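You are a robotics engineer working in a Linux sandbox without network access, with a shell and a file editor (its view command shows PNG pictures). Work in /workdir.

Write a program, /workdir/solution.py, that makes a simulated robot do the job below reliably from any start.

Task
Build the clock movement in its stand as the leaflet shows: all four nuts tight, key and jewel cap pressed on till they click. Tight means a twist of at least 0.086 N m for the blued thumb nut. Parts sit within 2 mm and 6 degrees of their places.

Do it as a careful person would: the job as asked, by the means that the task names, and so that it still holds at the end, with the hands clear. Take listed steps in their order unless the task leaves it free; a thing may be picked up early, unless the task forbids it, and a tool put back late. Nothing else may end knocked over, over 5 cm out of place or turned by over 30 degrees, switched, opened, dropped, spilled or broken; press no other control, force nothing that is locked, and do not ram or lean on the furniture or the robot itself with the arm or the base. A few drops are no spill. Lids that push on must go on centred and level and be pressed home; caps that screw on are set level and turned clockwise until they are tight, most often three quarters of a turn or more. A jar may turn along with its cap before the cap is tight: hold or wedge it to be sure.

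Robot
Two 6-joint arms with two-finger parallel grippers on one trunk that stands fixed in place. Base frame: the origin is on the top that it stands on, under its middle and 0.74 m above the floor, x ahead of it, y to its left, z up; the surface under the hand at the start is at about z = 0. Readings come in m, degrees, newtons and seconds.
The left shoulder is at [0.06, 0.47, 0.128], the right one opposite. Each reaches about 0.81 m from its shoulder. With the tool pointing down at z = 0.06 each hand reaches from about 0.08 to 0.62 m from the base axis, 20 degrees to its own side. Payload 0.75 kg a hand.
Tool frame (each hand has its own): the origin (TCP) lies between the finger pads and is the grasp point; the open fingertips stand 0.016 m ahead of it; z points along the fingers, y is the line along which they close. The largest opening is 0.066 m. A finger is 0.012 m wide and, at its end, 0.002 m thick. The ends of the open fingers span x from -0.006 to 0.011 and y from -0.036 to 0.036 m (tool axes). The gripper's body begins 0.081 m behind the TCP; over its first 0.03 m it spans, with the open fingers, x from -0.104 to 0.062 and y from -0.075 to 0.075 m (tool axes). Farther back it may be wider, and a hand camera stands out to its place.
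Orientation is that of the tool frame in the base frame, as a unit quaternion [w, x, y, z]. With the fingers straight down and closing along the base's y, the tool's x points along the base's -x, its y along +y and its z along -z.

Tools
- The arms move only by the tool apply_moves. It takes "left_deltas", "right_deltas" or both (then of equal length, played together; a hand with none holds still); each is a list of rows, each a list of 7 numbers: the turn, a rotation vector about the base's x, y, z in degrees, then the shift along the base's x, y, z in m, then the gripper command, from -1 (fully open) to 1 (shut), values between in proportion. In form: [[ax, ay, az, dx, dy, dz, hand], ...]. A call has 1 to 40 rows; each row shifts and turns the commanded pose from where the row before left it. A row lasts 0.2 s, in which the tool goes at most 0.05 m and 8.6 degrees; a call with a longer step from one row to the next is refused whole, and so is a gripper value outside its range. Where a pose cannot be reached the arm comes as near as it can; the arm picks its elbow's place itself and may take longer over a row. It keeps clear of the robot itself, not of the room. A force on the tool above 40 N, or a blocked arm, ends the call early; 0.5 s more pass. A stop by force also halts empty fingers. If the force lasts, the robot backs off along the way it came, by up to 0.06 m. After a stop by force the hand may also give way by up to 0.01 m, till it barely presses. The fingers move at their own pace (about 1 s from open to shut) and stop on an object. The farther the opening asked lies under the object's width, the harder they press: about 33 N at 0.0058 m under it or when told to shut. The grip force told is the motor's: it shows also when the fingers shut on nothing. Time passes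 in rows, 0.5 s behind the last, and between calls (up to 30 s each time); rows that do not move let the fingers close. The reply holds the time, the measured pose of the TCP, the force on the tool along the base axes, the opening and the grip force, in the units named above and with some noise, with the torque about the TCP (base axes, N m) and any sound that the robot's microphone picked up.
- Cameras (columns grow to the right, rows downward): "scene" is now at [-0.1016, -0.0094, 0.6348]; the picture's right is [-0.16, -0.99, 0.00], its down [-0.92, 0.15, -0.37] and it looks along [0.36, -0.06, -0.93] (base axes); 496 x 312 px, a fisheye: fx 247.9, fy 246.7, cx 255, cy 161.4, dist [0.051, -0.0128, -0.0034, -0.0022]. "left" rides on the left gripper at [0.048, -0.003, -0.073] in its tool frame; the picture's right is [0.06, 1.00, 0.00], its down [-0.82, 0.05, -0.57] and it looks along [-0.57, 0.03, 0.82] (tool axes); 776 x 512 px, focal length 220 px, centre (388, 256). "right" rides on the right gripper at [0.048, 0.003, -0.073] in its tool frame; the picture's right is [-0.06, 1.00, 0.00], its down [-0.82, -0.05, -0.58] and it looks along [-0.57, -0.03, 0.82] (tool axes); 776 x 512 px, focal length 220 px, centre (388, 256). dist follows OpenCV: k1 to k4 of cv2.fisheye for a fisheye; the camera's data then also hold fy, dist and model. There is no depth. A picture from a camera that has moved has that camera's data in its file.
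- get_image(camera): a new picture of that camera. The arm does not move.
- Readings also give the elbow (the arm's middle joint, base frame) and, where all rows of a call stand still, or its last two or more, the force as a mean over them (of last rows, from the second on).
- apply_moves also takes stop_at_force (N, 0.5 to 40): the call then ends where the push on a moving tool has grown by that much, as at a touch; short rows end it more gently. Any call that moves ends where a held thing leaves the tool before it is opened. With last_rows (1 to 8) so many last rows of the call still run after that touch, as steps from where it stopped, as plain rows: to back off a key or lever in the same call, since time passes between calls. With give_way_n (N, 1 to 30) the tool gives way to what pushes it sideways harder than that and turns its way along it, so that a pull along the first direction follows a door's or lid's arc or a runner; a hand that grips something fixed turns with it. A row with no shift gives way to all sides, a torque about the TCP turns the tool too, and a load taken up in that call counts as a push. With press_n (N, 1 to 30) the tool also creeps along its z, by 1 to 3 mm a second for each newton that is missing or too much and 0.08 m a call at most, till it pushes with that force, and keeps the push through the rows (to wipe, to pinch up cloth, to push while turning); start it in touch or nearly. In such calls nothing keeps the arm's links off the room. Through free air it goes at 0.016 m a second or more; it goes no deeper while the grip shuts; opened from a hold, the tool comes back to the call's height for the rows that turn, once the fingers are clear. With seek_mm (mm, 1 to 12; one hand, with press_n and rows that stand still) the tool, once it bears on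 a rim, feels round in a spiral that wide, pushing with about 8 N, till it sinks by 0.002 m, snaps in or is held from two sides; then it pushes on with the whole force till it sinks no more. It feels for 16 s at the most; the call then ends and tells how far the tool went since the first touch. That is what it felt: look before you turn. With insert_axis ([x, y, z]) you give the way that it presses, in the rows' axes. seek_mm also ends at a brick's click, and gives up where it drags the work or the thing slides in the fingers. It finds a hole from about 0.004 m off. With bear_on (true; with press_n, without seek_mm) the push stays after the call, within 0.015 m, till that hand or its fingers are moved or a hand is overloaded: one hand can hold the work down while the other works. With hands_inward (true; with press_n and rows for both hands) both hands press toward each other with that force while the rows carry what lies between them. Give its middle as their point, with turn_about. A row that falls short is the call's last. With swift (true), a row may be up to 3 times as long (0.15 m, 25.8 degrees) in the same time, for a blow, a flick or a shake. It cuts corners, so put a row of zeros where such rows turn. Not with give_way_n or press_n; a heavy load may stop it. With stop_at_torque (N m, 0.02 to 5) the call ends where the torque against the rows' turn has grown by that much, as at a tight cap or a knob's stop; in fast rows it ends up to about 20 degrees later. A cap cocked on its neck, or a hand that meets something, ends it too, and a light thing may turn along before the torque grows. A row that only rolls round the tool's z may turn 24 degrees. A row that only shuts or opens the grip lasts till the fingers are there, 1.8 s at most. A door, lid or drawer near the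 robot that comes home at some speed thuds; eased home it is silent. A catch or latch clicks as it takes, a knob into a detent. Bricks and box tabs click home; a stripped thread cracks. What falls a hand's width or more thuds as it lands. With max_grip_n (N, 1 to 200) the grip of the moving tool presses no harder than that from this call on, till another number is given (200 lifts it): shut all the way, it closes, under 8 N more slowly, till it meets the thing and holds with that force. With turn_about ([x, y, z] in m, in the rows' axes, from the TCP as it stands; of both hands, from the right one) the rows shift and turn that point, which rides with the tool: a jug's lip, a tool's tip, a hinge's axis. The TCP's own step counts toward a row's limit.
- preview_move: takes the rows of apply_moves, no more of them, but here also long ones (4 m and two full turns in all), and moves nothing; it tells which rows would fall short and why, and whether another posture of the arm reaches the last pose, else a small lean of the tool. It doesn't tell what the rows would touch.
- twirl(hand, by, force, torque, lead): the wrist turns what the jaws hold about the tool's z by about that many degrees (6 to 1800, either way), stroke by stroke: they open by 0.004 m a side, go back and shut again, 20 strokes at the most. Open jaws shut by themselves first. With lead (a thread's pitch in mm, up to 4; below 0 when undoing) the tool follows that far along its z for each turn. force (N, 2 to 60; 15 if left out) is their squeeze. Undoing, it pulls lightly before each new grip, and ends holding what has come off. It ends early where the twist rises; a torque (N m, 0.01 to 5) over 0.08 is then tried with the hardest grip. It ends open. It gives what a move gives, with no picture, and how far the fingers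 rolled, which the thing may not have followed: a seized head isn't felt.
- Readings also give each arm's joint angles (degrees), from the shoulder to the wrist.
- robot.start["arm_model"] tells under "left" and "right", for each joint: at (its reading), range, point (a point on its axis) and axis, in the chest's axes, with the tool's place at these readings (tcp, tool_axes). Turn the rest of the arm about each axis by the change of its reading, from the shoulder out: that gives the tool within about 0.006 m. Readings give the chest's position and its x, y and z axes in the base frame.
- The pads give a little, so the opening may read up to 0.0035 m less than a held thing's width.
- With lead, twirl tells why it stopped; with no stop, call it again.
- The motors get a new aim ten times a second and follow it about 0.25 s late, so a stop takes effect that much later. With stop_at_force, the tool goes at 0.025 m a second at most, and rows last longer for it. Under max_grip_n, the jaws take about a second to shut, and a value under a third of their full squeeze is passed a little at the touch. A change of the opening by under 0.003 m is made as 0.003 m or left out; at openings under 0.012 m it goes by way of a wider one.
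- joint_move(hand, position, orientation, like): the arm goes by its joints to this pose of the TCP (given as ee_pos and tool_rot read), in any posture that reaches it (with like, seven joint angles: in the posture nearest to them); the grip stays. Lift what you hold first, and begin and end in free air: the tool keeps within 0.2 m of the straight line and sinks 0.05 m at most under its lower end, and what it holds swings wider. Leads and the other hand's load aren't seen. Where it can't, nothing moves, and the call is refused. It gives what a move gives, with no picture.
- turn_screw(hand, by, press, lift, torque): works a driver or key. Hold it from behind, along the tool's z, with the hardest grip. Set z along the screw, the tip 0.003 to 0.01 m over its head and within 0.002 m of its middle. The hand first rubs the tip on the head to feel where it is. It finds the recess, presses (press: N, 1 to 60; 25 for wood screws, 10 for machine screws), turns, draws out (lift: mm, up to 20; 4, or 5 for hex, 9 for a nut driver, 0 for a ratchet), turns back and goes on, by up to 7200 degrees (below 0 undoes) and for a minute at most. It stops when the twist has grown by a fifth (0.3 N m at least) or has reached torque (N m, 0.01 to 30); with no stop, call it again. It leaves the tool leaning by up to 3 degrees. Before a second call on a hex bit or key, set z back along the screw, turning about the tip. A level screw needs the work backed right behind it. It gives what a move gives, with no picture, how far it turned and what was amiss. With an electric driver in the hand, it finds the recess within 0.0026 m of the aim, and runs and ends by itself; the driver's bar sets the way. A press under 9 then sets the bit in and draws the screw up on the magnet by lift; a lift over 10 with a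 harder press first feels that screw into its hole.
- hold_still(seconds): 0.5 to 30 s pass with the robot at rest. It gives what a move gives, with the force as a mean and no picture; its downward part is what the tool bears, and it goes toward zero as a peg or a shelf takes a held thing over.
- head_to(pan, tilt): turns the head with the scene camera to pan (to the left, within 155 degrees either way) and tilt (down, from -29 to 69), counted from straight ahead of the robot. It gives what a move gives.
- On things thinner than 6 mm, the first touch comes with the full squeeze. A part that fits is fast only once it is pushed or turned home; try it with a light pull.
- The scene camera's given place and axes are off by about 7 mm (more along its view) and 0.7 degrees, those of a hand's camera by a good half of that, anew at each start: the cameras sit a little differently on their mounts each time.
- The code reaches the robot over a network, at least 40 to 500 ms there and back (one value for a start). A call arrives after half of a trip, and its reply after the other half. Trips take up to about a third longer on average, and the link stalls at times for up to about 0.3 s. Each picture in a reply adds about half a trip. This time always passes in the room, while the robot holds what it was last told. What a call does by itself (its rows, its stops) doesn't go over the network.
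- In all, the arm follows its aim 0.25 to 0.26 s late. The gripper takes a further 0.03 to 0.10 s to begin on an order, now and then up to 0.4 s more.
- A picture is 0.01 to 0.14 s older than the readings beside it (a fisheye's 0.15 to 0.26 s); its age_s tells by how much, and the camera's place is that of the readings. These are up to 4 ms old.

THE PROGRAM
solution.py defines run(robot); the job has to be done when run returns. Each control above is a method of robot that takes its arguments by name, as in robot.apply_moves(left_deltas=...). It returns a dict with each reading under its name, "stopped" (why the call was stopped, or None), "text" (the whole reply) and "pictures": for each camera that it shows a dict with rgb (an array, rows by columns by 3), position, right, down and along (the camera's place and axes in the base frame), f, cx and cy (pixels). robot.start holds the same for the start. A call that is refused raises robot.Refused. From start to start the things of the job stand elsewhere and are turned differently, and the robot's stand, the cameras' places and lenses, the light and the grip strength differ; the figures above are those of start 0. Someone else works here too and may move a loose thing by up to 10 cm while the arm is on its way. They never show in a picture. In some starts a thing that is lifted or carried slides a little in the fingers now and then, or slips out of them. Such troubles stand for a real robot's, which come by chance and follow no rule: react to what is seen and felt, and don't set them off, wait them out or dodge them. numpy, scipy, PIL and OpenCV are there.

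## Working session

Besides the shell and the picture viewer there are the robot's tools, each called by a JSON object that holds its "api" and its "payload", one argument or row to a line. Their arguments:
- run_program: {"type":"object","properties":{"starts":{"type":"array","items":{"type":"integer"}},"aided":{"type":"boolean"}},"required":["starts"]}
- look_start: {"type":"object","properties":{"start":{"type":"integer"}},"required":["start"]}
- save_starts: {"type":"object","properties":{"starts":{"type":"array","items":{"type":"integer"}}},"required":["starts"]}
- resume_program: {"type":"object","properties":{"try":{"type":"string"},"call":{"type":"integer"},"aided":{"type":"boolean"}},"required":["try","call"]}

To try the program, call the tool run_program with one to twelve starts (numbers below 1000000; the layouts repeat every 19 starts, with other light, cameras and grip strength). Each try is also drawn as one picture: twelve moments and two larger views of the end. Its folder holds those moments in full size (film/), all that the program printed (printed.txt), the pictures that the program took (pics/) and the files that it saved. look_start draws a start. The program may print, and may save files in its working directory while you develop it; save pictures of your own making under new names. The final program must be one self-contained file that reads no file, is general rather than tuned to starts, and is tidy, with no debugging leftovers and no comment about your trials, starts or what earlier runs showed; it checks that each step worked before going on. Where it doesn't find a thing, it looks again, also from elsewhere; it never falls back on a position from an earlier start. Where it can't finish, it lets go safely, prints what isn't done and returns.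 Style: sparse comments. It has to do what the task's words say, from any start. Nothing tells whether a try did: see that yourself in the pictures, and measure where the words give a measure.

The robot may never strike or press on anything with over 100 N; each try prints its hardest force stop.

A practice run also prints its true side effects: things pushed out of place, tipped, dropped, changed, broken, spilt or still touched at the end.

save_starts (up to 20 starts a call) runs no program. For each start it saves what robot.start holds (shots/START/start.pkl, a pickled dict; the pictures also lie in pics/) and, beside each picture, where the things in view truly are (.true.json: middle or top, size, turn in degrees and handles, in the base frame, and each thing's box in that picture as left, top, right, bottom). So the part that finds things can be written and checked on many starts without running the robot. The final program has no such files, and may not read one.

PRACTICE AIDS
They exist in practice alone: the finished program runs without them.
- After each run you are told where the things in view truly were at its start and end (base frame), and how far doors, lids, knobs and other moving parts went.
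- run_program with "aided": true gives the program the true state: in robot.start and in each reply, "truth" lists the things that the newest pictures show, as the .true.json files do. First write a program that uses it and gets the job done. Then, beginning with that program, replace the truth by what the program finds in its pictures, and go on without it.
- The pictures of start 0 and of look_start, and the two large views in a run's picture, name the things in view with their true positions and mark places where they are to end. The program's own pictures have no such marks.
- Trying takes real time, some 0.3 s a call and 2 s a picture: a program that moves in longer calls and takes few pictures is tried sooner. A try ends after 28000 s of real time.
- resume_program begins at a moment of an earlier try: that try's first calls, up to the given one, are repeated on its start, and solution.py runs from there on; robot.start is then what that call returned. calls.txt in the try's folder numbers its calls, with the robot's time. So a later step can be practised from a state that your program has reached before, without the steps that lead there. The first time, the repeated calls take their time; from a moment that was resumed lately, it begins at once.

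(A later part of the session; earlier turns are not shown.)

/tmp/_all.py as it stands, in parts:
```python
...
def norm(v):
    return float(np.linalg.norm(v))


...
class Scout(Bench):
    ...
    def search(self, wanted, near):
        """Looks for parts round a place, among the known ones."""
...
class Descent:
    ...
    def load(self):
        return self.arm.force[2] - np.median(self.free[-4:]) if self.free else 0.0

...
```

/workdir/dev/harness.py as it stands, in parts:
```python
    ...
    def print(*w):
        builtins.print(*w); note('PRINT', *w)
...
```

{"api": "run_program", "payload": {
  "starts": [200,201,202,203,204,205]
}}

```text
start 200: the program ran to its end; ended at 2714 s after 1920 calls; force stops 0; side effects: none; picture: runs/044_start200/film.png
truly, at the start (base frame, m): spring barrel middle [0.221, 0.133, 0.017], turned 101.0 degrees; large clock wheel middle [0.295, 0.353, 0.019], turned -65.0 degrees; medium clock wheel middle [0.351, 0.249, 0.027], turned -23.0 degrees; small clock wheel middle [0.163, -0.037, 0.019], turned 72.0 degrees; escape wheel middle [0.47, 0.302, 0.019], turned -78.0 degrees; pallet anchor middle [0.084, 0.108, 0.019], turned -161.0 degrees; brass pillar middle [0.25, -0.282, 0.027], turned -60.0 degrees; brass pillar middle [0.167, -0.151, 0.019], turned 112.0 degrees; brass pillar middle [0.091, -0.266, 0.019], turned 143.0 degrees; brass pillar middle [0.186, -0.109, 0.019], turned -13.0 degrees; straight bridge middle [0.459, 0.06, 0.02], turned -96.0 degrees; cross bridge middle [0.45, -0.036, 0.021], turned -96.0 degrees; ratchet wheel middle [0.55, 0.328, 0.004], turned -35.0 degrees; blued thumb nut middle [0.115, 0.025, 0.006], turned -172.0 degrees; blued thumb nut middle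 [0.286, -0.23, 0.014], turned -54.0 degrees; blued thumb nut middle [0.427, -0.127, 0.006], turned 146.0 degrees
truly, at the end (base frame, m): spring barrel middle [0.29, 0.05, 0.034], turned -107.0 degrees; large clock wheel middle [0.29, 0.022, 0.043], turned -99.0 degrees; medium clock wheel middle [0.29, -0.003, 0.043], turned -38.0 degrees; small clock wheel middle [0.29, -0.025, 0.043], turned 54.0 degrees; escape wheel middle [0.29, -0.044, 0.043], turned -141.0 degrees; pallet anchor middle [0.29, -0.058, 0.043], turned -91.0 degrees; brass pillar middle [0.257, -0.014, 0.043], turned 84.0 degrees; brass pillar middle [0.323, -0.014, 0.043], turned 128.0 degrees; brass pillar middle [0.323, 0.05, 0.043], turned 52.0 degrees; straight bridge middle [0.29, 0.05, 0.064], turned -90.0 degrees; cross bridge middle [0.29, -0.021, 0.064], turned -90.0 degrees; ratchet wheel middle [0.29, 0.05, 0.071], turned -95.0 degrees; balance wheel middle [0.29, -0.063, 0.071], turned 5.0 degrees; blued thumb nut middle [0.257, 0.05, 0.072], turned -154.0 degrees; blued thumb nut middle [0.323, -0.014, 0.072], turned -54.0 degrees; blued thumb nut middle [0.323, 0.05, 0.072], turned 102.0 degrees
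The movement is built.

start 201: the program ran to its end; ended at 2822 s after 1947 calls; force stops 0; side effects: none; picture: runs/044_start201/film.png
truly, at the start (base frame, m): spring barrel middle [0.1, -0.129, 0.01], turned -41.0 degrees; large clock wheel middle [0.182, 0.001, 0.019], turned -118.0 degrees; medium clock wheel middle [0.382, 0.295, 0.027], turned 85.0 degrees; small clock wheel middle [0.374, 0.107, 0.019], turned 48.0 degrees; escape wheel middle [0.484, 0.117, 0.019], turned 174.0 degrees; pallet anchor middle [0.125, 0.255, 0.019], turned 89.0 degrees; brass pillar middle [0.421, -0.322, 0.019], turned -153.0 degrees; brass pillar middle [0.263, -0.376, 0.019], turned 61.0 degrees; brass pillar middle [0.106, -0.212, 0.019], turned 28.0 degrees; brass pillar middle [0.417, -0.235, 0.019], turned 37.0 degrees; straight bridge middle [0.43, 0.04, 0.02], turned -90.0 degrees; cross bridge middle [0.43, -0.057, 0.021], turned -90.0 degrees; ratchet wheel middle [0.227, 0.151, 0.01], turned 103.0 degrees; balance wheel middle [0.171, 0.2, 0.005], turned -115.0 degrees; blued thumb nut middle [0.407, -0.173, 0.006], turned -113.0 degrees; blued thumb nut middle [0.496, -0.24, 0.006], turned -171.0 degrees
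truly, at the end (base frame, m): spring barrel middle [0.29, 0.05, 0.034], turned 19.0 degrees; large clock wheel middle [0.29, 0.022, 0.043], turned -118.0 degrees; medium clock wheel middle [0.29, -0.002, 0.043], turned 53.0 degrees; small clock wheel middle [0.29, -0.024, 0.043], turned 34.0 degrees; escape wheel middle [0.29, -0.043, 0.043], turned 129.0 degrees; pallet anchor middle [0.29, -0.058, 0.043], turned -91.0 degrees; brass pillar middle [0.323, -0.014, 0.043], turned 88.0 degrees; brass pillar middle [0.257, -0.014, 0.043], turned 13.0 degrees; straight bridge middle [0.29, 0.05, 0.064], turned -90.0 degrees; cross bridge middle [0.29, -0.02, 0.064], turned -90.0 degrees; ratchet wheel middle [0.29, 0.05, 0.071], turned -142.0 degrees; balance wheel middle [0.29, -0.062, 0.071], turned -163.0 degrees; blued thumb nut middle [0.257, -0.013, 0.072], turned -139.0 degrees; blued thumb nut middle [0.257, 0.05, 0.072], turned -169.0 degrees; blued thumb nut middle [0.323, -0.013, 0.072], turned -107.0 degrees; blued thumb nut middle [0.323, 0.05, 0.072], turned -118.0 degrees
The movement is built.

start 202: the program ran to its end; ended at 2740 s after 1981 calls; force stops 0; side effects: none; picture: runs/044_start202/film.png
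truly, at the start (base frame, m): spring barrel middle [0.099, 0.15, 0.01], turned -170.0 degrees; large clock wheel middle [0.438, 0.202, 0.019], turned 107.0 degrees; medium clock wheel middle [0.329, 0.234, 0.027], turned 66.0 degrees; small clock wheel middle [0.478, 0.298, 0.019], turned 81.0 degrees; escape wheel middle [0.355, 0.058, 0.019], turned -20.0 degrees; pallet anchor middle [0.294, 0.173, 0.027], turned -31.0 degrees; brass pillar middle [0.406, -0.34, 0.019], turned 61.0 degrees; brass pillar middle [0.337, -0.276, 0.019], turned 132.0 degrees; straight bridge middle [0.394, -0.003, 0.02], turned -89.0 degrees; cross bridge middle [0.397, -0.099, 0.021], turned -89.0 degrees; ratchet wheel middle [0.143, -0.035, 0.004], turned 169.0 degrees; balance wheel middle [0.059, 0.306, 0.005], turned 176.0 degrees; blued thumb nut middle [0.223, -0.345, 0.014], turned 54.0 degrees; blued thumb nut middle [0.32, -0.135, 0.006], turned -105.0 degrees; blued thumb nut middle [0.183, -0.339, 0.014], turned -175.0 degrees; winding key middle [0.12, 0.057, 0.005], turned 163.0 degrees
truly, at the end (base frame, m): spring barrel middle [0.24, 0.0, 0.034], turned -95.0 degrees; large clock wheel middle [0.24, -0.028, 0.043], turned 62.0 degrees; medium clock wheel middle [0.24, -0.053, 0.043], turned 36.0 degrees; small clock wheel middle [0.24, -0.074, 0.043], turned 16.0 degrees; escape wheel middle [0.24, -0.094, 0.043], turned 12.0 degrees; pallet anchor middle [0.24, -0.108, 0.043], turned -91.0 degrees; brass pillar middle [0.207, -0.064, 0.043], turned 106.0 degrees; brass pillar middle [0.207, 0.0, 0.043], turned 37.0 degrees; brass pillar middle [0.273, -0.064, 0.043], turned 39.0 degrees; straight bridge middle [0.24, 0.0, 0.064], turned -90.0 degrees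; cross bridge middle [0.24, -0.071, 0.064], turned -90.0 degrees; ratchet wheel middle [0.24, 0.0, 0.071], turned -166.0 degrees; balance wheel middle [0.24, -0.113, 0.071], turned -53.0 degrees; blued thumb nut middle [0.207, 0.0, 0.072], turned 44.0 degrees; blued thumb nut middle [0.273, 0.0, 0.072], turned -108.0 degrees; blued thumb nut middle [0.207, -0.064, 0.072], turned 178.0 degrees
Trying again: the balance wheel is not in the fingers.
The movement is built.

start 203: the program ran to its end; ended at 3357 s after 2088 calls; force stops 0; side effects: none; picture: runs/044_start203/film.png
truly, at the start (base frame, m): spring barrel middle [0.111, -0.111, 0.01], turned 47.0 degrees; large clock wheel middle [0.406, 0.189, 0.019], turned -143.0 degrees; medium clock wheel middle [0.051, 0.078, 0.019], turned -169.0 degrees; small clock wheel middle [0.306, 0.112, 0.027], turned -35.0 degrees; escape wheel middle [0.468, 0.298, 0.019], turned 13.0 degrees; pallet anchor middle [0.211, 0.22, 0.027], turned -39.0 degrees; brass pillar middle [0.318, -0.347, 0.019], turned 113.0 degrees; brass pillar middle [0.108, -0.337, 0.019], turned -100.0 degrees; straight bridge middle [0.366, -0.014, 0.02], turned -92.0 degrees; cross bridge middle [0.363, -0.11, 0.021], turned -92.0 degrees; ratchet wheel middle [0.277, 0.204, 0.012], turned 105.0 degrees; balance wheel middle [0.4, 0.123, 0.005], turned -52.0 degrees; blued thumb nut middle [0.389, -0.196, 0.006], turned 55.0 degrees; blued thumb nut middle [0.335, -0.236, 0.006], turned -153.0 degrees; blued thumb nut middle [0.046, -0.236, 0.006], turned 8.0 degrees; blued thumb nut middle [0.381, -0.259, 0.006], turned 21.0 degrees
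truly, at the end (base frame, m): spring barrel middle [0.24, 0.0, 0.034], turned -118.0 degrees; large clock wheel middle [0.24, -0.028, 0.043], turned 176.0 degrees; medium clock wheel middle [0.24, -0.053, 0.043], turned -55.0 degrees; small clock wheel middle [0.24, -0.074, 0.043], turned -65.0 degrees; escape wheel middle [0.24, -0.093, 0.043], turned -33.0 degrees; pallet anchor middle [0.24, -0.108, 0.043], turned -91.0 degrees; brass pillar middle [0.207, 0.0, 0.043], turned 142.0 degrees; brass pillar middle [0.273, 0.0, 0.043], turned 100.0 degrees; brass pillar middle [0.207, -0.064, 0.043], turned -173.0 degrees; brass pillar middle [0.273, -0.063, 0.043], turned 171.0 degrees; straight bridge middle [0.24, 0.0, 0.064], turned -90.0 degrees; cross bridge middle [0.24, -0.07, 0.064], turned -90.0 degrees; ratchet wheel middle [0.24, 0.0, 0.071], turned 143.0 degrees; balance wheel middle [0.24, -0.113, 0.071], turned -98.0 degrees; blued thumb nut middle [0.207, -0.064, 0.072], turned 51.0 degrees; blued thumb nut middle [0.273, 0.0, 0.072], turned 179.0 degrees
The movement is built.

start 204: the program ran to its end; ended at 5897 s after 3205 calls; force stops 1, the hardest at 40 N; side effects: none; picture: runs/044_start204/film.png
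truly, at the start (base frame, m): spring barrel middle [0.17, 0.205, 0.01], turned 66.0 degrees; large clock wheel middle [0.519, 0.239, 0.019], turned -125.0 degrees; medium clock wheel middle [0.375, 0.364, 0.019], turned 73.0 degrees; small clock wheel middle [0.363, 0.143, 0.027], turned 47.0 degrees; escape wheel middle [0.395, 0.25, 0.027], turned 129.0 degrees; pallet anchor middle [0.261, 0.344, 0.005], turned -62.0 degrees; brass pillar middle [0.196, 0.126, 0.019], turned 86.0 degrees; brass pillar middle [0.231, -0.328, 0.019], turned -130.0 degrees; brass pillar middle [0.294, -0.408, 0.019], turned -85.0 degrees; brass pillar middle [0.445, -0.243, 0.019], turned -71.0 degrees; straight bridge middle [0.421, 0.006, 0.02], turned -86.0 degrees; cross bridge middle [0.427, -0.09, 0.021], turned -86.0 degrees; ratchet wheel middle [0.43, 0.076, 0.004], turned 109.0 degrees; balance wheel middle [0.475, 0.302, 0.005], turned 75.0 degrees; blued thumb nut middle [0.376, -0.254, 0.006], turned -82.0 degrees; blued thumb nut middle [0.194, -0.26, 0.006], turned -80.0 degrees
truly, at the end (base frame, m): spring barrel middle [0.29, 0.045, 0.035], turned 51.0 degrees; large clock wheel middle [0.29, 0.018, 0.045], turned -172.0 degrees; medium clock wheel middle [0.29, -0.007, 0.046], turned 26.0 degrees; small clock wheel middle [0.29, -0.028, 0.047], turned 33.0 degrees; escape wheel middle [0.29, -0.048, 0.048], turned 53.0 degrees; pallet anchor middle [0.29, -0.062, 0.048], turned -92.0 degrees; brass pillar middle [0.323, -0.018, 0.047], turned -114.0 degrees; brass pillar middle [0.257, -0.018, 0.047], turned -43.0 degrees; straight bridge middle [0.29, 0.046, 0.065], turned -90.0 degrees; cross bridge middle [0.29, -0.024, 0.068], turned -90.0 degrees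; ratchet wheel middle [0.29, 0.047, 0.072], turned 167.0 degrees; balance wheel middle [0.29, -0.065, 0.077], turned -6.0 degrees; blued thumb nut middle [0.257, -0.017, 0.076], turned -94.0 degrees; blued thumb nut middle [0.323, -0.017, 0.076], turned -102.0 degrees; blued thumb nut middle [0.257, 0.047, 0.073], turned 177.0 degrees; blued thumb nut middle [0.323, 0.047, 0.073], turned -177.0 degrees
Trying again: the plate was not seen.
Trying again: the ratchet wheel is not where it was.
Trying again: the winding key is not in the fingers.
Trying again: the winding key is not in the fingers.
Trying again: the plate was not seen.
The movement is built.

start 205: the program ran to its end; ended at 3005 s after 2213 calls; force stops 1, the hardest at 40 N; side effects: none; picture: runs/044_start205/film.png
truly, at the start (base frame, m): spring barrel middle [0.493, 0.233, 0.01], turned -147.0 degrees; large clock wheel middle [0.071, 0.2, 0.019], turned 176.0 degrees; medium clock wheel middle [0.243, 0.282, 0.027], turned -140.0 degrees; small clock wheel middle [0.242, 0.168, 0.027], turned -62.0 degrees; escape wheel middle [0.174, -0.014, 0.019], turned -88.0 degrees; brass pillar middle [0.471, -0.245, 0.019], turned 151.0 degrees; brass pillar middle [0.389, -0.271, 0.019], turned 115.0 degrees; brass pillar middle [0.421, -0.146, 0.019], turned -22.0 degrees; brass pillar middle [0.355, -0.359, 0.019], turned -76.0 degrees; straight bridge middle [0.44, 0.038, 0.02], turned -93.0 degrees; cross bridge middle [0.435, -0.059, 0.021], turned -93.0 degrees; ratchet wheel middle [0.357, -0.065, 0.004], turned -2.0 degrees; balance wheel middle [0.177, 0.198, 0.005], turned -120.0 degrees; blued thumb nut middle [0.28, -0.379, 0.006], turned 150.0 degrees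; winding key middle [0.369, 0.353, 0.005], turned -135.0 degrees; jewel cap middle [0.238, -0.366, 0.004], turned -101.0 degrees
truly, at the end (base frame, m): spring barrel middle [0.29, 0.05, 0.034], turned -87.0 degrees; large clock wheel middle [0.29, 0.021, 0.043], turned -170.0 degrees; medium clock wheel middle [0.29, -0.003, 0.043], turned -169.0 degrees; small clock wheel middle [0.29, -0.025, 0.043], turned -63.0 degrees; escape wheel middle [0.29, -0.044, 0.043], turned -71.0 degrees; pallet anchor middle [0.29, -0.058, 0.043], turned -87.0 degrees; brass pillar middle [0.257, 0.05, 0.043], turned 176.0 degrees; brass pillar middle [0.257, -0.014, 0.043], turned 142.0 degrees; brass pillar middle [0.323, -0.014, 0.043], turned -32.0 degrees; straight bridge middle [0.29, 0.049, 0.064], turned -90.0 degrees; cross bridge middle [0.29, -0.021, 0.064], turned -90.0 degrees; ratchet wheel middle [0.29, 0.049, 0.071], turned -135.0 degrees; balance wheel middle [0.29, -0.063, 0.071], turned -164.0 degrees; blued thumb nut middle [0.323, -0.014, 0.072], turned 145.0 degrees; blued thumb nut middle [0.257, -0.014, 0.072], turned 174.0 degrees; blued thumb nut middle [0.257, 0.05, 0.072], turned -99.0 degrees
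Trying again: the winding key is not in the fingers.
The movement is built.
```

View /workdir/runs/044_start204/film.png

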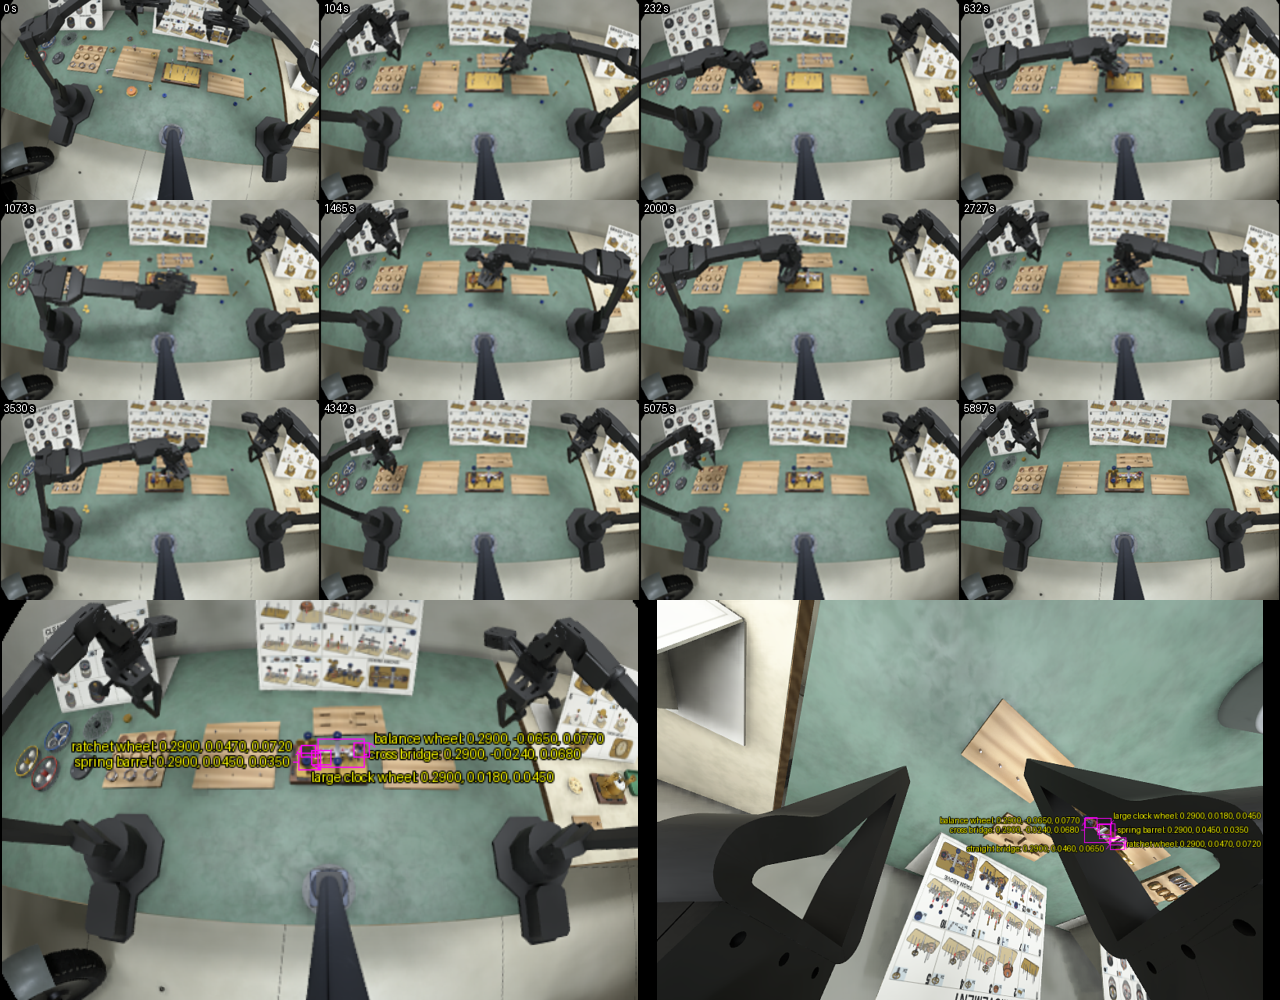

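```bash
cd /workdir/runs/044_start204; ls; ls film | head -20; ls pics | wc -l; ls pics | tail -4; head -5 calls.txt | cut -c1-300; grep -n -i "stop\|force" calls.txt | grep -v "stop_at" | head | cut -c1-300
```

```text
calls.txt
film
film.png
pics
printed.txt
solution.py
00_0s.png
01_104s.png
02_232s.png
03_632s.png
04_1073s.png
05_1465s.png
06_2000s.png
07_2727s.png
08_3530s.png
09_4342s.png
10_5075s.png
11_5897s.png
1078
976_left.json
976_left.png
985_left.json
985_left.png
1 4.2 s apply_moves
2 5.6 s apply_moves
3 6.0 s get_image
4 7.6 s apply_moves
5 8.1 s get_image
```

```bash
cd /workdir/runs/044_start204; grep -n head_to calls.txt; cat pics/976_left.json | head -c 600; echo; cat > /workdir/dev/sheet.py <<'E'
import sys,glob,os,json,cv2,numpy as np
run=sys.argv[1];root=f'/workdir/runs/{run}/'
times={int(l.split()[0]):float(l.split()[1]) for l in open(root+'calls.txt') if l[0].isdigit()}
pics=sorted((int(os.path.basename(f).split('_')[0]),f) for f in glob.glob(root+'pics/*.png') if 'scene' not in f)
if sys.argv[2]=='list':
    lo,hi=int(sys.argv[3]),int(sys.argv[4])
    print(' '.join(f"{n}{f[-9:-8] if 'right' in f else 'l'}@{times.get(n,0):.0f}[{','.join(str(round(v*1000)) for v in json.load(open(f[:-3]+'json'))['position'])}]" for n,f in pics if lo<=n<=hi))
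else:
    P=np.array(list(map(float,sys.argv[2].split(','))))/1000;R=float(sys.argv[3])/1000;ims=[]
    sel=[]
    for a in sys.argv[4:]:
        if '-' in a:
            lo,hi,*st=map(int,a.split('-'));sel+=[p for p in pics if lo<=p[0]<=hi][::st[0] if st else 1]
        else: sel+=[p for p in pics if p[0]==int(a)]
    for n,f in sel:
        j=json.load(open(f[:-3]+'json'));d=P-np.array(j['position']);z=d@j['along']
        if z<0.02: continue
        u,v=388+220*(d@j['right'])/z,256+220*(d@j['down'])/z;r=220*R/z
        if not(0<u<776 and -r/2<v<400) or np.linalg.norm(d)>0.3: continue
        S=300 if len(sel)>9 else 420;s=S/(2*r)
        im=cv2.warpAffine(cv2.imread(f),np.array([[s,0,S/2-s*u],[0,s,S/2-s*v]]),(S,S),flags=cv2.INTER_CUBIC)
        cv2.putText(im,f'{n} {times.get(n,0):.0f}s',(4,16),0,0.55,(0,0,255),2);ims.append(im)
    ims=ims[:20];c=4 if len(sel)>9 else 3
    while len(ims)%c: ims.append(0*ims[0])
    cv2.imwrite('/workdir/v/a.png',np.vstack([np.hstack(ims[i:i+c]) for i in range(0,len(ims),c)]))
E
python /workdir/dev/sheet.py 044_start204 290,-5,30 110 150-3205-19
```

```text
11:11 18.4 s head_to
{"position": [0.2151, 0.0444, 0.196], "right": [-0.0759, 0.997, -0.0191], "down": [0.6763, 0.0656, 0.7337], "along": [0.7328, 0.0428, -0.6791], "f": 220.5, "cx": 388.0, "cy": 256.0, "age_s": 0.078}
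```

View /workdir/v/a.png

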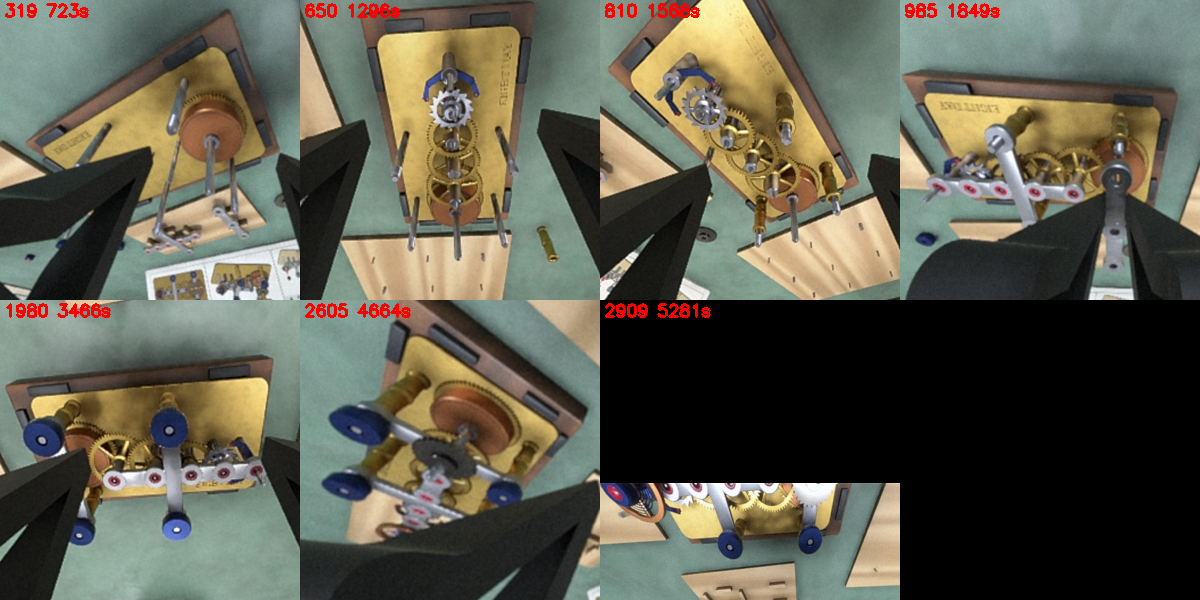

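```bash
cd /workdir; python dev/sheet.py 044_start204 list 985 2150 | fold -w 220; python dev/sheet.py 044_start204 290,-30,25 90 1000-1985-3
```

```text
985l@1849[213,44,174] 1006l@1888[210,43,183] 1010l@1893[156,116,129] 1013l@1899[157,114,99] 1023l@1918[157,117,123] 1027l@1926[222,100,180] 1032l@1935[223,98,169] 1051l@1969[223,100,200] 1055l@1977[231,90,199] 1188l@2192
[241,1,201] 1192r@2197[375,-247,123] 1195r@2202[378,-244,88] 1206r@2222[374,-248,111] 1209r@2227[262,18,181] 1215r@2237[260,16,159] 1232r@2265[254,14,196] 1237l@2272[296,88,201] 1380l@2505[316,-1,197] 1385r@2513[321,-280
,135] 1388r@2520[322,-279,102] 1397r@2537[321,-280,126] 1400r@2543[229,-64,192] 1406r@2554[225,-64,171] 1429r@2593[223,-67,201] 1433r@2600[239,-58,202] 1673r@2969[311,-10,192] 1680r@2979[258,-50,175] 1682r@2982[258,-50,1
74] 1684r@2985[258,-50,174] 1687r@2989[242,-60,203] 1769r@3126[305,3,204] 1775r@3138[149,-299,131] 1778r@3143[149,-298,101] 1787r@3159[148,-301,130] 1790r@3164[294,-64,186] 1796r@3175[290,-62,174] 1814r@3203[290,-64,208]
 1818r@3209[296,-56,205] 1980r@3466[374,-21,201] 1984r@3475[285,-99,194] 1986r@3477[285,-99,193] 2006r@3512[285,-101,194] 2008r@3514[285,-101,194] 2026r@3542[287,-100,194] 2028r@3546[287,-100,193] 2048r@3580[288,-101,194
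] 2050r@3582[288,-101,194] 2054l@3595[405,276,116] 2057l@3602[405,277,88] 2076l@3642[403,279,113] 2079l@3647[254,-4,185] 2084l@3658[249,-3,162] 2105l@3688[246,3,193] 2109l@3695[369,87,124] 2112l@3702[372,84,100] 2119l@37
16[384,114,187] 2122l@3721[470,178,192] 2125l@3725[396,155,176] 2128l@3730[343,186,186] 2131l@3735[300,46,186] 2135r@3742[439,-78,175] 2139l@3751[424,122,139] 2142l@3755[427,120,108]
```

View /workdir/v/a.png

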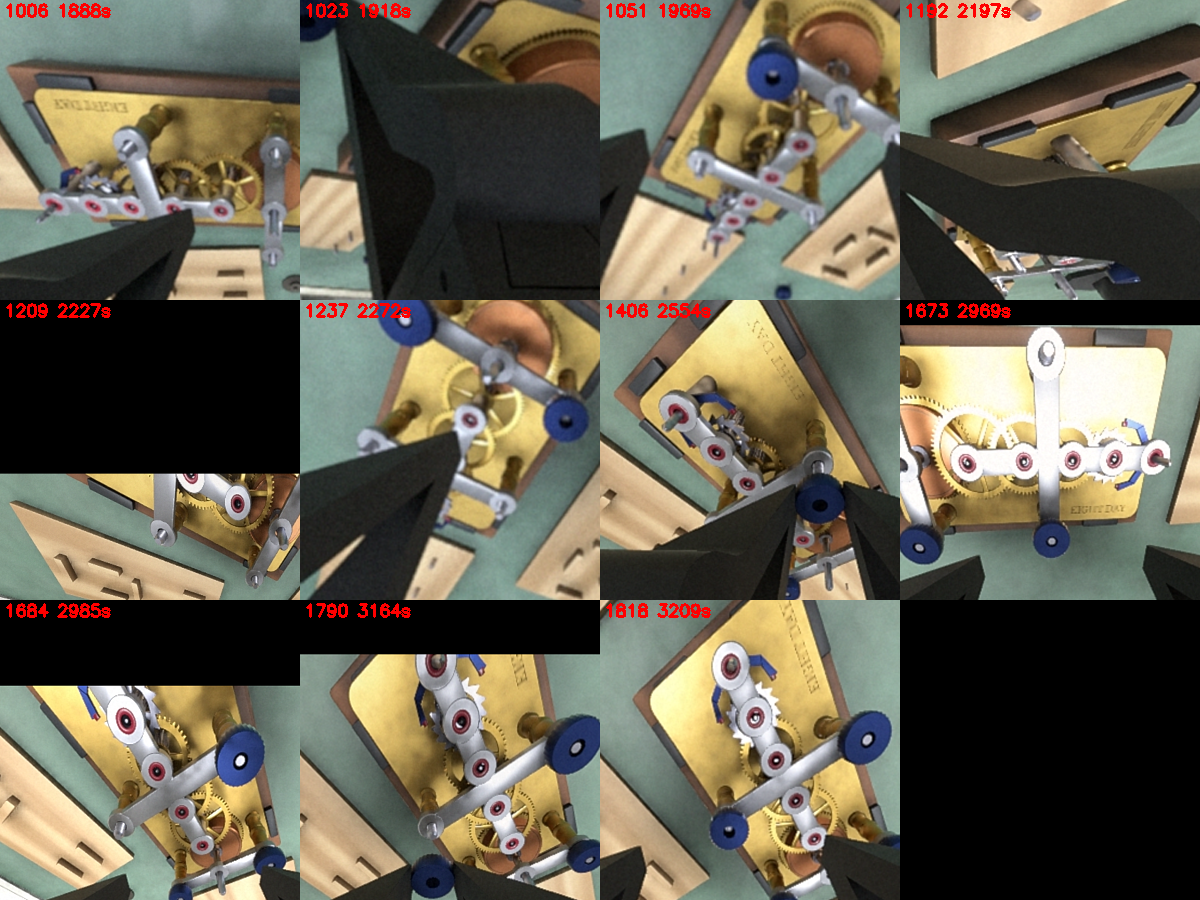

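```bash
cd /workdir; cat > /tmp/st.py <<'E'
import re,glob,numpy as np
rows=[]
for r in sorted(glob.glob('runs/037*')+glob.glob('runs/04[0-3]*')):
    for l in open(r+'/notes.txt'):
        m=re.search(r'\[(\d+)s (\d+)p (\d+)m\]\s+stroke (\d+) \[(.*?)\] (\S+) (\S+) (.*)',l)
        if m: rows.append((r[5:],int(m.group(3)),int(m.group(4)),*map(float,m.group(5).split()),float(m.group(6)),float(m.group(7)),m.group(8)[:30]))
a=np.array([r[2:8] for r in rows]);print(len(a))
print('z',np.percentile(a[:,3],[0,1,10,50,90,99,100]).round(1));print('xy',np.percentile(np.hypot(a[:,1],a[:,2]),[50,90,99,100]).round(1))
for r in sorted(rows,key=lambda r:-r[5])[:10]: print(r)
for r in sorted(rows,key=lambda r:-np.hypot(r[3],r[4]))[:6]: print(r)
E
python /tmp/st.py; sed -n 1433,1673p runs/044_start204/calls.txt | awk '{printf "%.1f ", $2-p; p=$2}' | fold -w 220; grep -n "^STAND\|^PLATE\|PLATE_TOP =" -A3 src/d_shapes.py src/f_plan.py | cut -c1-220
```

```text
702
z [-4.1 -3.4 -2.1 -0.3  1.5  4.2  5.3]
xy [0.6 1.4 3.6 9.9]
('042_start137', 1059, 0, -1.4, 1.1, 5.3, 0.0, 0.05, 'stopped in row 1 (right hand):')
('042_start131', 1375, 280, -0.1, 0.6, 4.9, 0.0, 0.01, 'None')
('042_start131', 1410, 280, 1.4, 1.0, 4.9, 0.0, 0.02, 'None')
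('042_start129', 1502, 140, -0.8, 0.1, 4.6, 0.0, -0.01, 'stopped in row 3 (right hand):')
('042_start137', 934, 210, 1.0, 1.9, 4.5, 0.0, 0.04, 'stopped in row 4 (right hand):')
('042_start129', 1364, 280, 0.1, 1.6, 4.4, 0.0, 0.01, 'None')
('042_start137', 973, 280, 1.6, 4.3, 4.3, 0.0, 0.01, 'None')
('043_start140', 1163, 140, 0.1, 0.0, 4.2, 0.0, -0.05, 'stopped in row 3 (right hand):')
('037_start109', 1347, 210, -3.9, 9.1, 3.8, 9.2, 0.05, 'None')
('037_start98', 1444, 280, 0.7, -1.2, 3.8, 17.3, 0.02, 'None')
('037_start109', 1347, 210, -3.9, 9.1, 3.8, 9.2, 0.05, 'None')
('042_start129', 1535, 0, -1.3, 6.2, 1.4, 17.6, -0.09, 'stopped in row 4 (right hand):')
('042_start131', 920, 260, 6.1, -1.7, -2.4, 15.2, 0.1, 'None')
('042_start129', 1285, 210, -1.9, 5.6, -1.9, 16.1, 0.07, 'None')
('042_start137', 973, 280, 1.6, 4.3, 4.3, 0.0, 0.01, 'None')
('037_start109', 1125, 240, 4.0, 1.0, 1.2, 17.4, 0.15, 'None')
2600.2 1.8 1.3 3.6 1.3 1.4 1.4 1.3 1.4 1.4 1.4 1.4 2.1 1.8 1.9 1.6 1.4 3.0 1.3 1.5 1.3 1.5 1.7 1.7 1.9 1.8 1.8 1.7 1.7 1.8 1.7 1.7 1.8 1.7 1.7 1.8 1.4 1.4 1.4 1.3 1.4 1.3 1.3 1.5 1.3 1.3 1.4 1.5 1.1 1.2 1.1 1.1 1.1 1.2 1
.2 1.3 1.2 1.2 1.2 1.1 1.2 1.1 1.3 4.0 1.3 1.5 1.4 1.5 1.3 1.4 1.4 1.5 1.4 1.4 1.3 1.3 1.2 1.3 1.3 1.4 1.5 1.4 1.3 1.3 1.3 1.4 1.4 1.4 1.4 1.3 1.4 1.6 1.7 1.8 1.7 1.8 1.8 1.7 1.4 1.4 1.3 1.3 1.4 1.4 1.5 1.3 1.3 1.3 1.4 1
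.4 1.3 1.4 1.1 1.4 1.5 1.4 1.3 1.4 1.5 1.3 1.3 1.5 1.4 1.4 1.7 1.8 1.8 1.7 1.8 1.8 1.8 1.7 1.8 1.9 1.8 1.4 1.3 1.3 1.4 1.3 1.5 1.3 1.3 1.5 1.3 1.3 1.4 1.4 1.3 1.4 1.3 1.3 1.5 1.4 1.3 1.4 1.4 1.4 1.7 1.9 1.7 1.8 1.8 1.7 1
.8 1.7 1.8 1.5 1.4 1.3 2.1 1.8 1.3 0.5 1.5 2.4 1.2 7.5 1.5 0.5 2.0 0.4 1.8 0.4 3.6 1.4 0.5 1.9 1.9 2.2 1.7 1.6 2.5 2.4 2.4 1.4 1.7 1.8 1.4 1.5 1.4 1.3 1.4 1.4 1.3 1.3 1.5 1.3 1.4 1.3 1.6 1.1 1.3 1.2 1.5 1.4 1.3 1.4 1.3 1
.3 1.5 1.3 1.4 1.3 1.4 1.8 1.7 1.7 1.8 1.7 1.8 1.7 1.7 1.9 1.8 2.1 1.5 1.4 1.5 1.4 1.3 src/d_shapes.py:1:PLATE_TOP = 24.0
src/d_shapes.py-2-ARBOR = (-50.2, 0.0)
src/d_shapes.py-3-PINS = [(-22.0, 0.0), (2.66, 0.0), (24.3, 0.0), (43.45, 0.0), (62.5, 0.0)]
src/d_shapes.py-4-STUDS = [(x, y) for x in (-50.2, 13.5) for y in (-33.1, 33.1)]
--
src/d_shapes.py:140:PLATE, PLATE_RIM = plate_shape(), plate_shape(False)
src/d_shapes.py-141-ENDS, JEWELS = [(0, -33.1), (0, 33.1)], [(x - 13.5, 0) for x, _ in PINS]
src/d_shapes.py-142-SPOKES = [((0, 0), end) for end in ENDS]
src/d_shapes.py-143-BAR_GRIPS = [((0, y, 1.5), 9.7, 0) for y in (-17, 17)]
--
src/f_plan.py:42:STAND = np.vstack([PLATE.cloud(), box_points((-88, -50, 0), (88, 50, 0), 0.7)])
src/f_plan.py-43-
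src/f_plan.py-44-
src/f_plan.py-45-class Part:
```

```bash
cd /workdir; cat dev/mv.py; python dev/mv.py 042_start131 1360 1378 | cut -c1-150; echo; python dev/mv.py 042_start137 922 936 | cut -c1-150; echo;  python dev/mv.py 037_start109 1336 1350 | cut -c1-150
```

```text
import pickle,sys,numpy as np
np.set_printoptions(precision=1,suppress=True,linewidth=220)
M=pickle.load(open(f'/workdir/runs/{sys.argv[1]}/moves.pkl','rb'))
for i in range(int(sys.argv[2])-1,int(sys.argv[3])):
    m=M[i];print(i+1,m['arm'][0],m['n'],'step',m['step'][3:],'at',m['tool'][:3,3],'q',m['q'].round().astype(int),'w',round(m['width'],1),'F',m['force'],str(m['stopped'] or '')[:60])
1360 r 2 step [-0.1 -0.3 -0.8] at [322.2 -16.9  89.4] q [  62   37   62   -3   79 -140] w 29.7 F [ 6.6 13.3  0.7] 
1361 r 2 step [0.  0.3 4.4] at [321.6 -18.   89.4] q [  62   37   62   -3   80 -140] w 29.7 F [ 2.2  3.2 -3.8] 
1362 r 2 step [0.4 1.  4.4] at [321.9 -17.8  94.1] q [  62   37   61   -3   80 -140] w 29.7 F [-0.5 -3.5 -5.9] 
1363 r 2 step [0.2 0.8 0.2] at [322.4 -16.8  96.6] q [  62   37   60   -3   81 -140] w 29.7 F [-2.8 -5.7 -5. ] 
1364 r 2 step [-0.1  0.2 -2.1] at [322.7 -16.5  97.6] q [  62   37   60   -3   81 -140] w 29.7 F [-0.7 -2.7 -1.7] 
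1365 r 2 step [-0.3  0.1 -2.9] at [323.1 -15.4  96.6] q [  62   37   60   -3   80 -140] w 29.7 F [5.7 9.  3.3] 
1366 r 2 step [-0.5 -0.6 -2.1] at [323.5 -15.2  94.7] q [  62   37   61   -3   80 -140] w 29.7 F [5.7 8.3 2.3] 
1367 r 2 step [-0.7 -0.7 -0.3] at [322.3 -16.7  91.4] q [  62   37   61   -3   80 -140] w 29.7 F [ 6.3 11.6  0.9] 
1368 r 2 step [-0.   0.2  2.6] at [322.2 -16.9  91.4] q [  62   37   61   -3   80 -140] w 29.7 F [ 5.6  8.2 -1.4] 
1369 r 2 step [0.  0.3 2.6] at [321.6 -18.   92.9] q [  62   37   61   -3   80 -140] w 29.7 F [-0.2 -3.9 -4.8] 
1370 r 2 step [0.4 1.  1.2] at [322.  -17.2  95.5] q [  62   37   61   -3   80 -140] w 29.7 F [-1.6 -4.6 -4. ] 
1371 r 1 step [0. 0. 0.] at [321.7 -15.6  99.6] q [  62   37   60   -3   81 -140] w 0.0 F [-4.  -7.9 -3.9] 
1372 r 4 step [0. 0. 0.] at [321.5 -15.3  99.2] q [ 62  37  60  -3  81 -70] w 0.0 F [-3.9 -6.5 -2.1] 
1373 r 4 step [0. 0. 0.] at [321.8 -15.3  98.8] q [62 37 60 -3 81  0] w 0.0 F [ 5.4 10.5  5.7] 
1374 r 4 step [0. 0. 0.] at [322.2 -15.8  98.9] q [62 37 60 -3 81 70] w 0.0 F [ 2.5  4.4 -0.9] 
1375 r 4 step [0. 0. 0.] at [322.1 -15.8  99.2] q [ 62  37  60  -3  81 140] w 0.0 F [4.2 8.5 2. ] 
1376 r 1 step [0. 0. 0.] at [321.9 -15.7  99.3] q [ 62  37  60  -3  81 140] w 30.0 F [2.5 5.1 0.3] 
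1377 r 2 step [ 0.2 -0.4 -4.4] at [321.8 -15.5  96.1] q [ 62  37  61  -3  80 140] w 30.0 F [5.3 9.5 2.9] 
1378 r 13 step [0. 0. 0.] at [321.6 -16.8  95.1] q [  62   37   61   -3   80 -140] w 30.0 F [-4.9 -7.6 -3.5] 

922 r 2 step [-0.1 -0.5  1.3] at [268.2 -50.4  90.3] q [  65   25   81   -2   76 -140] w 29.6 F [ 5.7 10.1 -0.9] 
923 r 2 step [-0.1 -0.4  1.6] at [268.  -50.5  90.4] q [  65   25   81   -2   76 -140] w 29.6 F [ 4.2  8.5 -0.9] 
924 r 2 step [ 0.1 -0.3  1.5] at [267.6 -51.7  90.6] q [  65   25   81   -2   77 -140] w 29.6 F [ 4.1  8.2 -3. ] 
925 r 2 step [0.3 0.4 1.4] at [267.5 -51.9  90.7] q [  65   25   81   -2   77 -140] w 29.6 F [ 3.2  5.9 -3.3] 
926 r 2 step [0.4 0.5 1.2] at [266.9 -52.7  91. ] q [  65   25   81   -2   77 -140] w 29.6 F [ 0.5  1.  -5.2] 
927 r 2 step [0.7 1.1 1. ] at [267.2 -52.3  92.9] q [  65   25   81   -2   77 -140] w 29.6 F [-2.  -3.8 -5. ] 
928 r 2 step [ 0.6  0.8 -0.7] at [267.7 -51.2  94.2] q [  65   25   80   -2   77 -140] w 29.6 F [-2.5 -5.8 -4.4] 
929 r 2 step [ 0.3  0.1 -1.9] at [268.  -50.6  94.4] q [  65   25   80   -2   77 -140] w 29.6 F [0.7 1.4 0.5] 
930 r 1 step [0. 0. 0.] at [268.1 -50.4  94.5] q [  65   25   80   -2   77 -140] w 17.5 F [-1.9 -4.3 -0.6] 
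931 r 4 step [0. 0. 0.] at [268.1 -50.3  94.5] q [ 65  25  80  -2  77 -70] w 17.5 F [-2.8 -6.   0.5] 
932 r 4 step [0. 0. 0.] at [268.2 -50.4  95.5] q [65 25 80 -2 78  0] w 17.5 F [ -4.8 -11.5  -0.9] 
933 r 4 step [0. 0. 0.] at [268.9 -51.2  95.4] q [64 25 80 -2 78 70] w 17.5 F [-3.6 -5.3 -0.1] 
934 r 4 step [0. 0. 0.] at [269.1 -49.1  96.6] q [ 65  25  80  -2  78 135] w 0.0 F [ 0.2  0.  -1.2] stopped in row 4 (right hand): the held thing left
935 r 1 step [0. 0. 0.] at [269.1 -49.1  96.7] q [ 65  25  80  -2  78 135] w 30.0 F [-1.4 -0.7 -1. ] 
936 r 2 step [-0.6 -1.1 -4.2] at [268.7 -49.9  93.7] q [ 65  25  80  -2  77 135] w 30.0 F [3.9 8.4 2.3] 

1336 r 2 step [ 0.2 -0.2  1.7] at [258.7 -14.9  88.3] q [  66   31   72    2   78 -140] w 30.0 F [3.2 8.3 0.4] 
1337 r 2 step [ 0.1 -0.1  1.8] at [258.5 -15.3  88. ] q [  66   31   72    2   78 -140] w 30.0 F [ 2.   3.2 -0.6] 
1338 r 2 step [0.3 0.2 2.1] at [257.7 -16.9  88.3] q [  66   31   72    2   78 -140] w 30.0 F [-2.3 -4.4 -3.1] 
1339 r 2 step [0.7 1.1 1.8] at [258.8 -16.3  91.1] q [  66   31   72    2   79 -140] w 30.0 F [-4.5 -8.9 -3.7] 
1340 r 2 step [ 0.1  0.8 -0.7] at [258.9 -16.   91.3] q [  66   31   72    2   79 -140] w 30.0 F [-4.3 -7.7 -2.9] 
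1341 r 2 step [ 0.1  0.6 -0.9] at [259.4 -15.1  92.7] q [  66   31   71    2   79 -140] w 30.0 F [ -5.6 -10.8  -2.5] 
1342 r 2 step [-0.2  0.1 -2.1] at [259.4 -14.9  92.8] q [  66   31   71    2   79 -140] w 30.0 F [-3.5 -7.2 -0.3] 
1343 r 1 step [0. 0. 0.] at [260.  -14.1  92.6] q [  66   31   71    2   79 -140] w 17.8 F [-1.3 -2.2  2.6] 
1344 r 4 step [0. 0. 0.] at [260.1 -14.6  92.5] q [ 66  31  71   2  79 -71] w 17.8 F [1.4 2.9 5.9] 
1345 r 4 step [0. 0. 0.] at [258.7 -15.   92.4] q [66 31 71  2 79 -1] w 17.8 F [-3.8 -9.  -0.4] 
1346 r 4 step [0. 0. 0.] at [258.4 -13.9  92.4] q [66 31 71  2 79 69] w 17.8 F [-1.7 -0.5  3. ] 
1347 r 4 step [0. 0. 0.] at [255.   -5.9  94.1] q [ 66  31  71   2  78 139] w 9.2 F [-4.6 -0.7  6.2] 
1348 r 1 step [0. 0. 0.] at [259.4 -11.7  94.5] q [ 66  31  71   2  79 140] w 30.0 F [1.3 3.7 2.7] 
1349 r 2 step [-0.3 -2.  -3.8] at [259.4 -13.1  89.6] q [ 66  31  72   2  78 140] w 30.0 F [3.1 7.9 2.2] 
1350 r 2 step [-0.3 -1.1  0.6] at [258.8 -15.5  86.3] q [ 66  31  72   2  78 140] w 30.0 F [ 5.3 11.5  1.5] 
```

```bash
cd /workdir; cat > /tmp/st2.py <<'E'
import re,glob,numpy as np,pickle
np.set_printoptions(precision=1,suppress=True,linewidth=200)
rows=[]
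for r in sorted(glob.glob('runs/037*')+glob.glob('runs/04[0-3]*')):
    try: M=pickle.load(open(r+'/moves.pkl','rb'))
    except Exception: continue
    for l in open(r+'/notes.txt'):
        m=re.search(r'\[(\d+)s (\d+)p (\d+)m\]\s+stroke (\d+) \[(.*?)\] (\S+) (\S+) (.*)',l)
        if m:
            e=int(m.group(3))-1;g=e
            while M[g]['grip']>0.9: g-=1
            end=np.array(list(map(float,m.group(5).split())));P=M[e]['tool'][:3,3]-end
            same=[i for i in range(1,g+1) if M[i]['pic']==M[g]['pic']]
            down=[M[i]['force'][2] for i in same if M[i]['tool'][2,3]-M[i-1]['tool'][2,3]<-0.7 and M[i]['grip']<0.9]
            up=[M[i]['force'][2] for i in same if M[i]['tool'][2,3]-M[i-1]['tool'][2,3]>0.7 and M[i]['grip']<0.9]
            c=g
            while M[c]['n']==2: c-=1
            zs=[M[i]['tool'][2,3]-P[2] for i in range(g,e+1)]
            rows.append((M[g]['force'][2],np.median(down) if down else np.nan,np.median(up) if up else np.nan,zs[0],zs[1]-zs[0],zs[-1]-zs[0],M[g]['tool'][2,3]-M[g-1]['tool'][2,3],g-c,min(M[i]['force'][2] for i in range(g+1,e+1)),max(M[i]['force'][2] for i in range(g+1,e+1)),float(m.group(6))))
a=np.array(rows);print(len(a))
print('Fdown',np.nanpercentile(a[:,1],[1,10,50,90,99]),'Fup',np.nanpercentile(a[:,2],[1,10,50,90,99]))
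print('z at grip',np.percentile(a[:,3],[0,1,10,50,90,99,100]),'calls',np.percentile(a[:,7],[10,50,75,90,100]),a[:,7].mean())
print('minF',np.percentile(a[:,8],[0,1,10,50]),'maxF',np.percentile(a[:,9],[50,90,99,100]))
for name,x,edges in (('F-Fdown',a[:,0]-a[:,1],[-20,-8,-6,-4,-2,0,2,20]),('F',a[:,0],[-20,-5,-3,-1,1,3,5,20]),('last dz',a[:,6],[-20,-2,-1,-.3,.3,1,2,20])):
    print(name)
    for lo,hi in zip(edges,edges[1:]):
        s=(x>=lo)&(x<hi)
        if s.any(): print('  ',lo,hi,s.sum(),'drift',np.percentile(a[s,5],[0,10,50,90,100]),'lost',(a[s,10]<12).sum())
E
python /tmp/st2.py
```

```text
702
Fdown [1.4 1.9 3.1 4.  4.5] Fup [-4.8 -4.1 -3.1 -2.   0.1]
z at grip [-2.5 -2.2 -1.4  0.2  1.5  2.3  3.2] calls [ 0.  3.  7. 10. 21.] 4.296296296296297
minF [-9.  -4.8 -1.6 -0.5] maxF [ 2.8  7.   9.6 11.2]
F-Fdown
   -20 -8 7 drift [-0.3 -0.1  0.6  1.2  1.8] lost 0
   -8 -6 83 drift [-0.9 -0.5 -0.1  1.4  3.7] lost 3
   -6 -4 174 drift [-0.9 -0.6 -0.2  1.1  4. ] lost 6
   -4 -2 175 drift [-1.8 -0.8 -0.5  0.3  2.9] lost 2
   -2 0 173 drift [-3.1 -1.5 -0.7 -0.2  1.5] lost 0
   0 2 89 drift [-3.7 -2.  -0.9 -0.5  0.6] lost 1
   2 20 1 drift [-0.9 -0.9 -0.9 -0.9 -0.9] lost 0
F
   -20 -5 6 drift [0.3 0.4 1.2 2.6 3.5] lost 0
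   -5 -3 84 drift [-0.6 -0.4  0.1  1.7  3.9] lost 4
   -3 -1 169 drift [-0.9 -0.6 -0.3  0.7  4. ] lost 4
   -1 1 177 drift [-2.1 -0.8 -0.5  0.4  2.9] lost 3
   1 3 185 drift [-3.1 -1.2 -0.7 -0.2  1.5] lost 1
   3 5 79 drift [-3.7 -2.1 -1.1 -0.6 -0.4] lost 0
   5 20 2 drift [-1.1 -1.  -1.  -0.9 -0.9] lost 0
last dz
   -20 -2 88 drift [-2.5 -1.6 -0.8 -0.4  1.5] lost 0
   -2 -1 82 drift [-3.7 -1.6 -0.8  0.4  1.5] lost 0
   -1 -0.3 89 drift [-3.1 -1.2 -0.6 -0.2  1.4] lost 1
   -0.3 0.3 264 drift [-3.1 -0.8 -0.4  0.4  2.9] lost 2
   0.3 1 76 drift [-0.9 -0.6 -0.3  1.3  4. ] lost 2
   1 2 50 drift [-0.8 -0.6 -0.2  0.8  2.9] lost 3
   2 20 53 drift [-0.9 -0.5 -0.   1.8  3.9] lost 4
```

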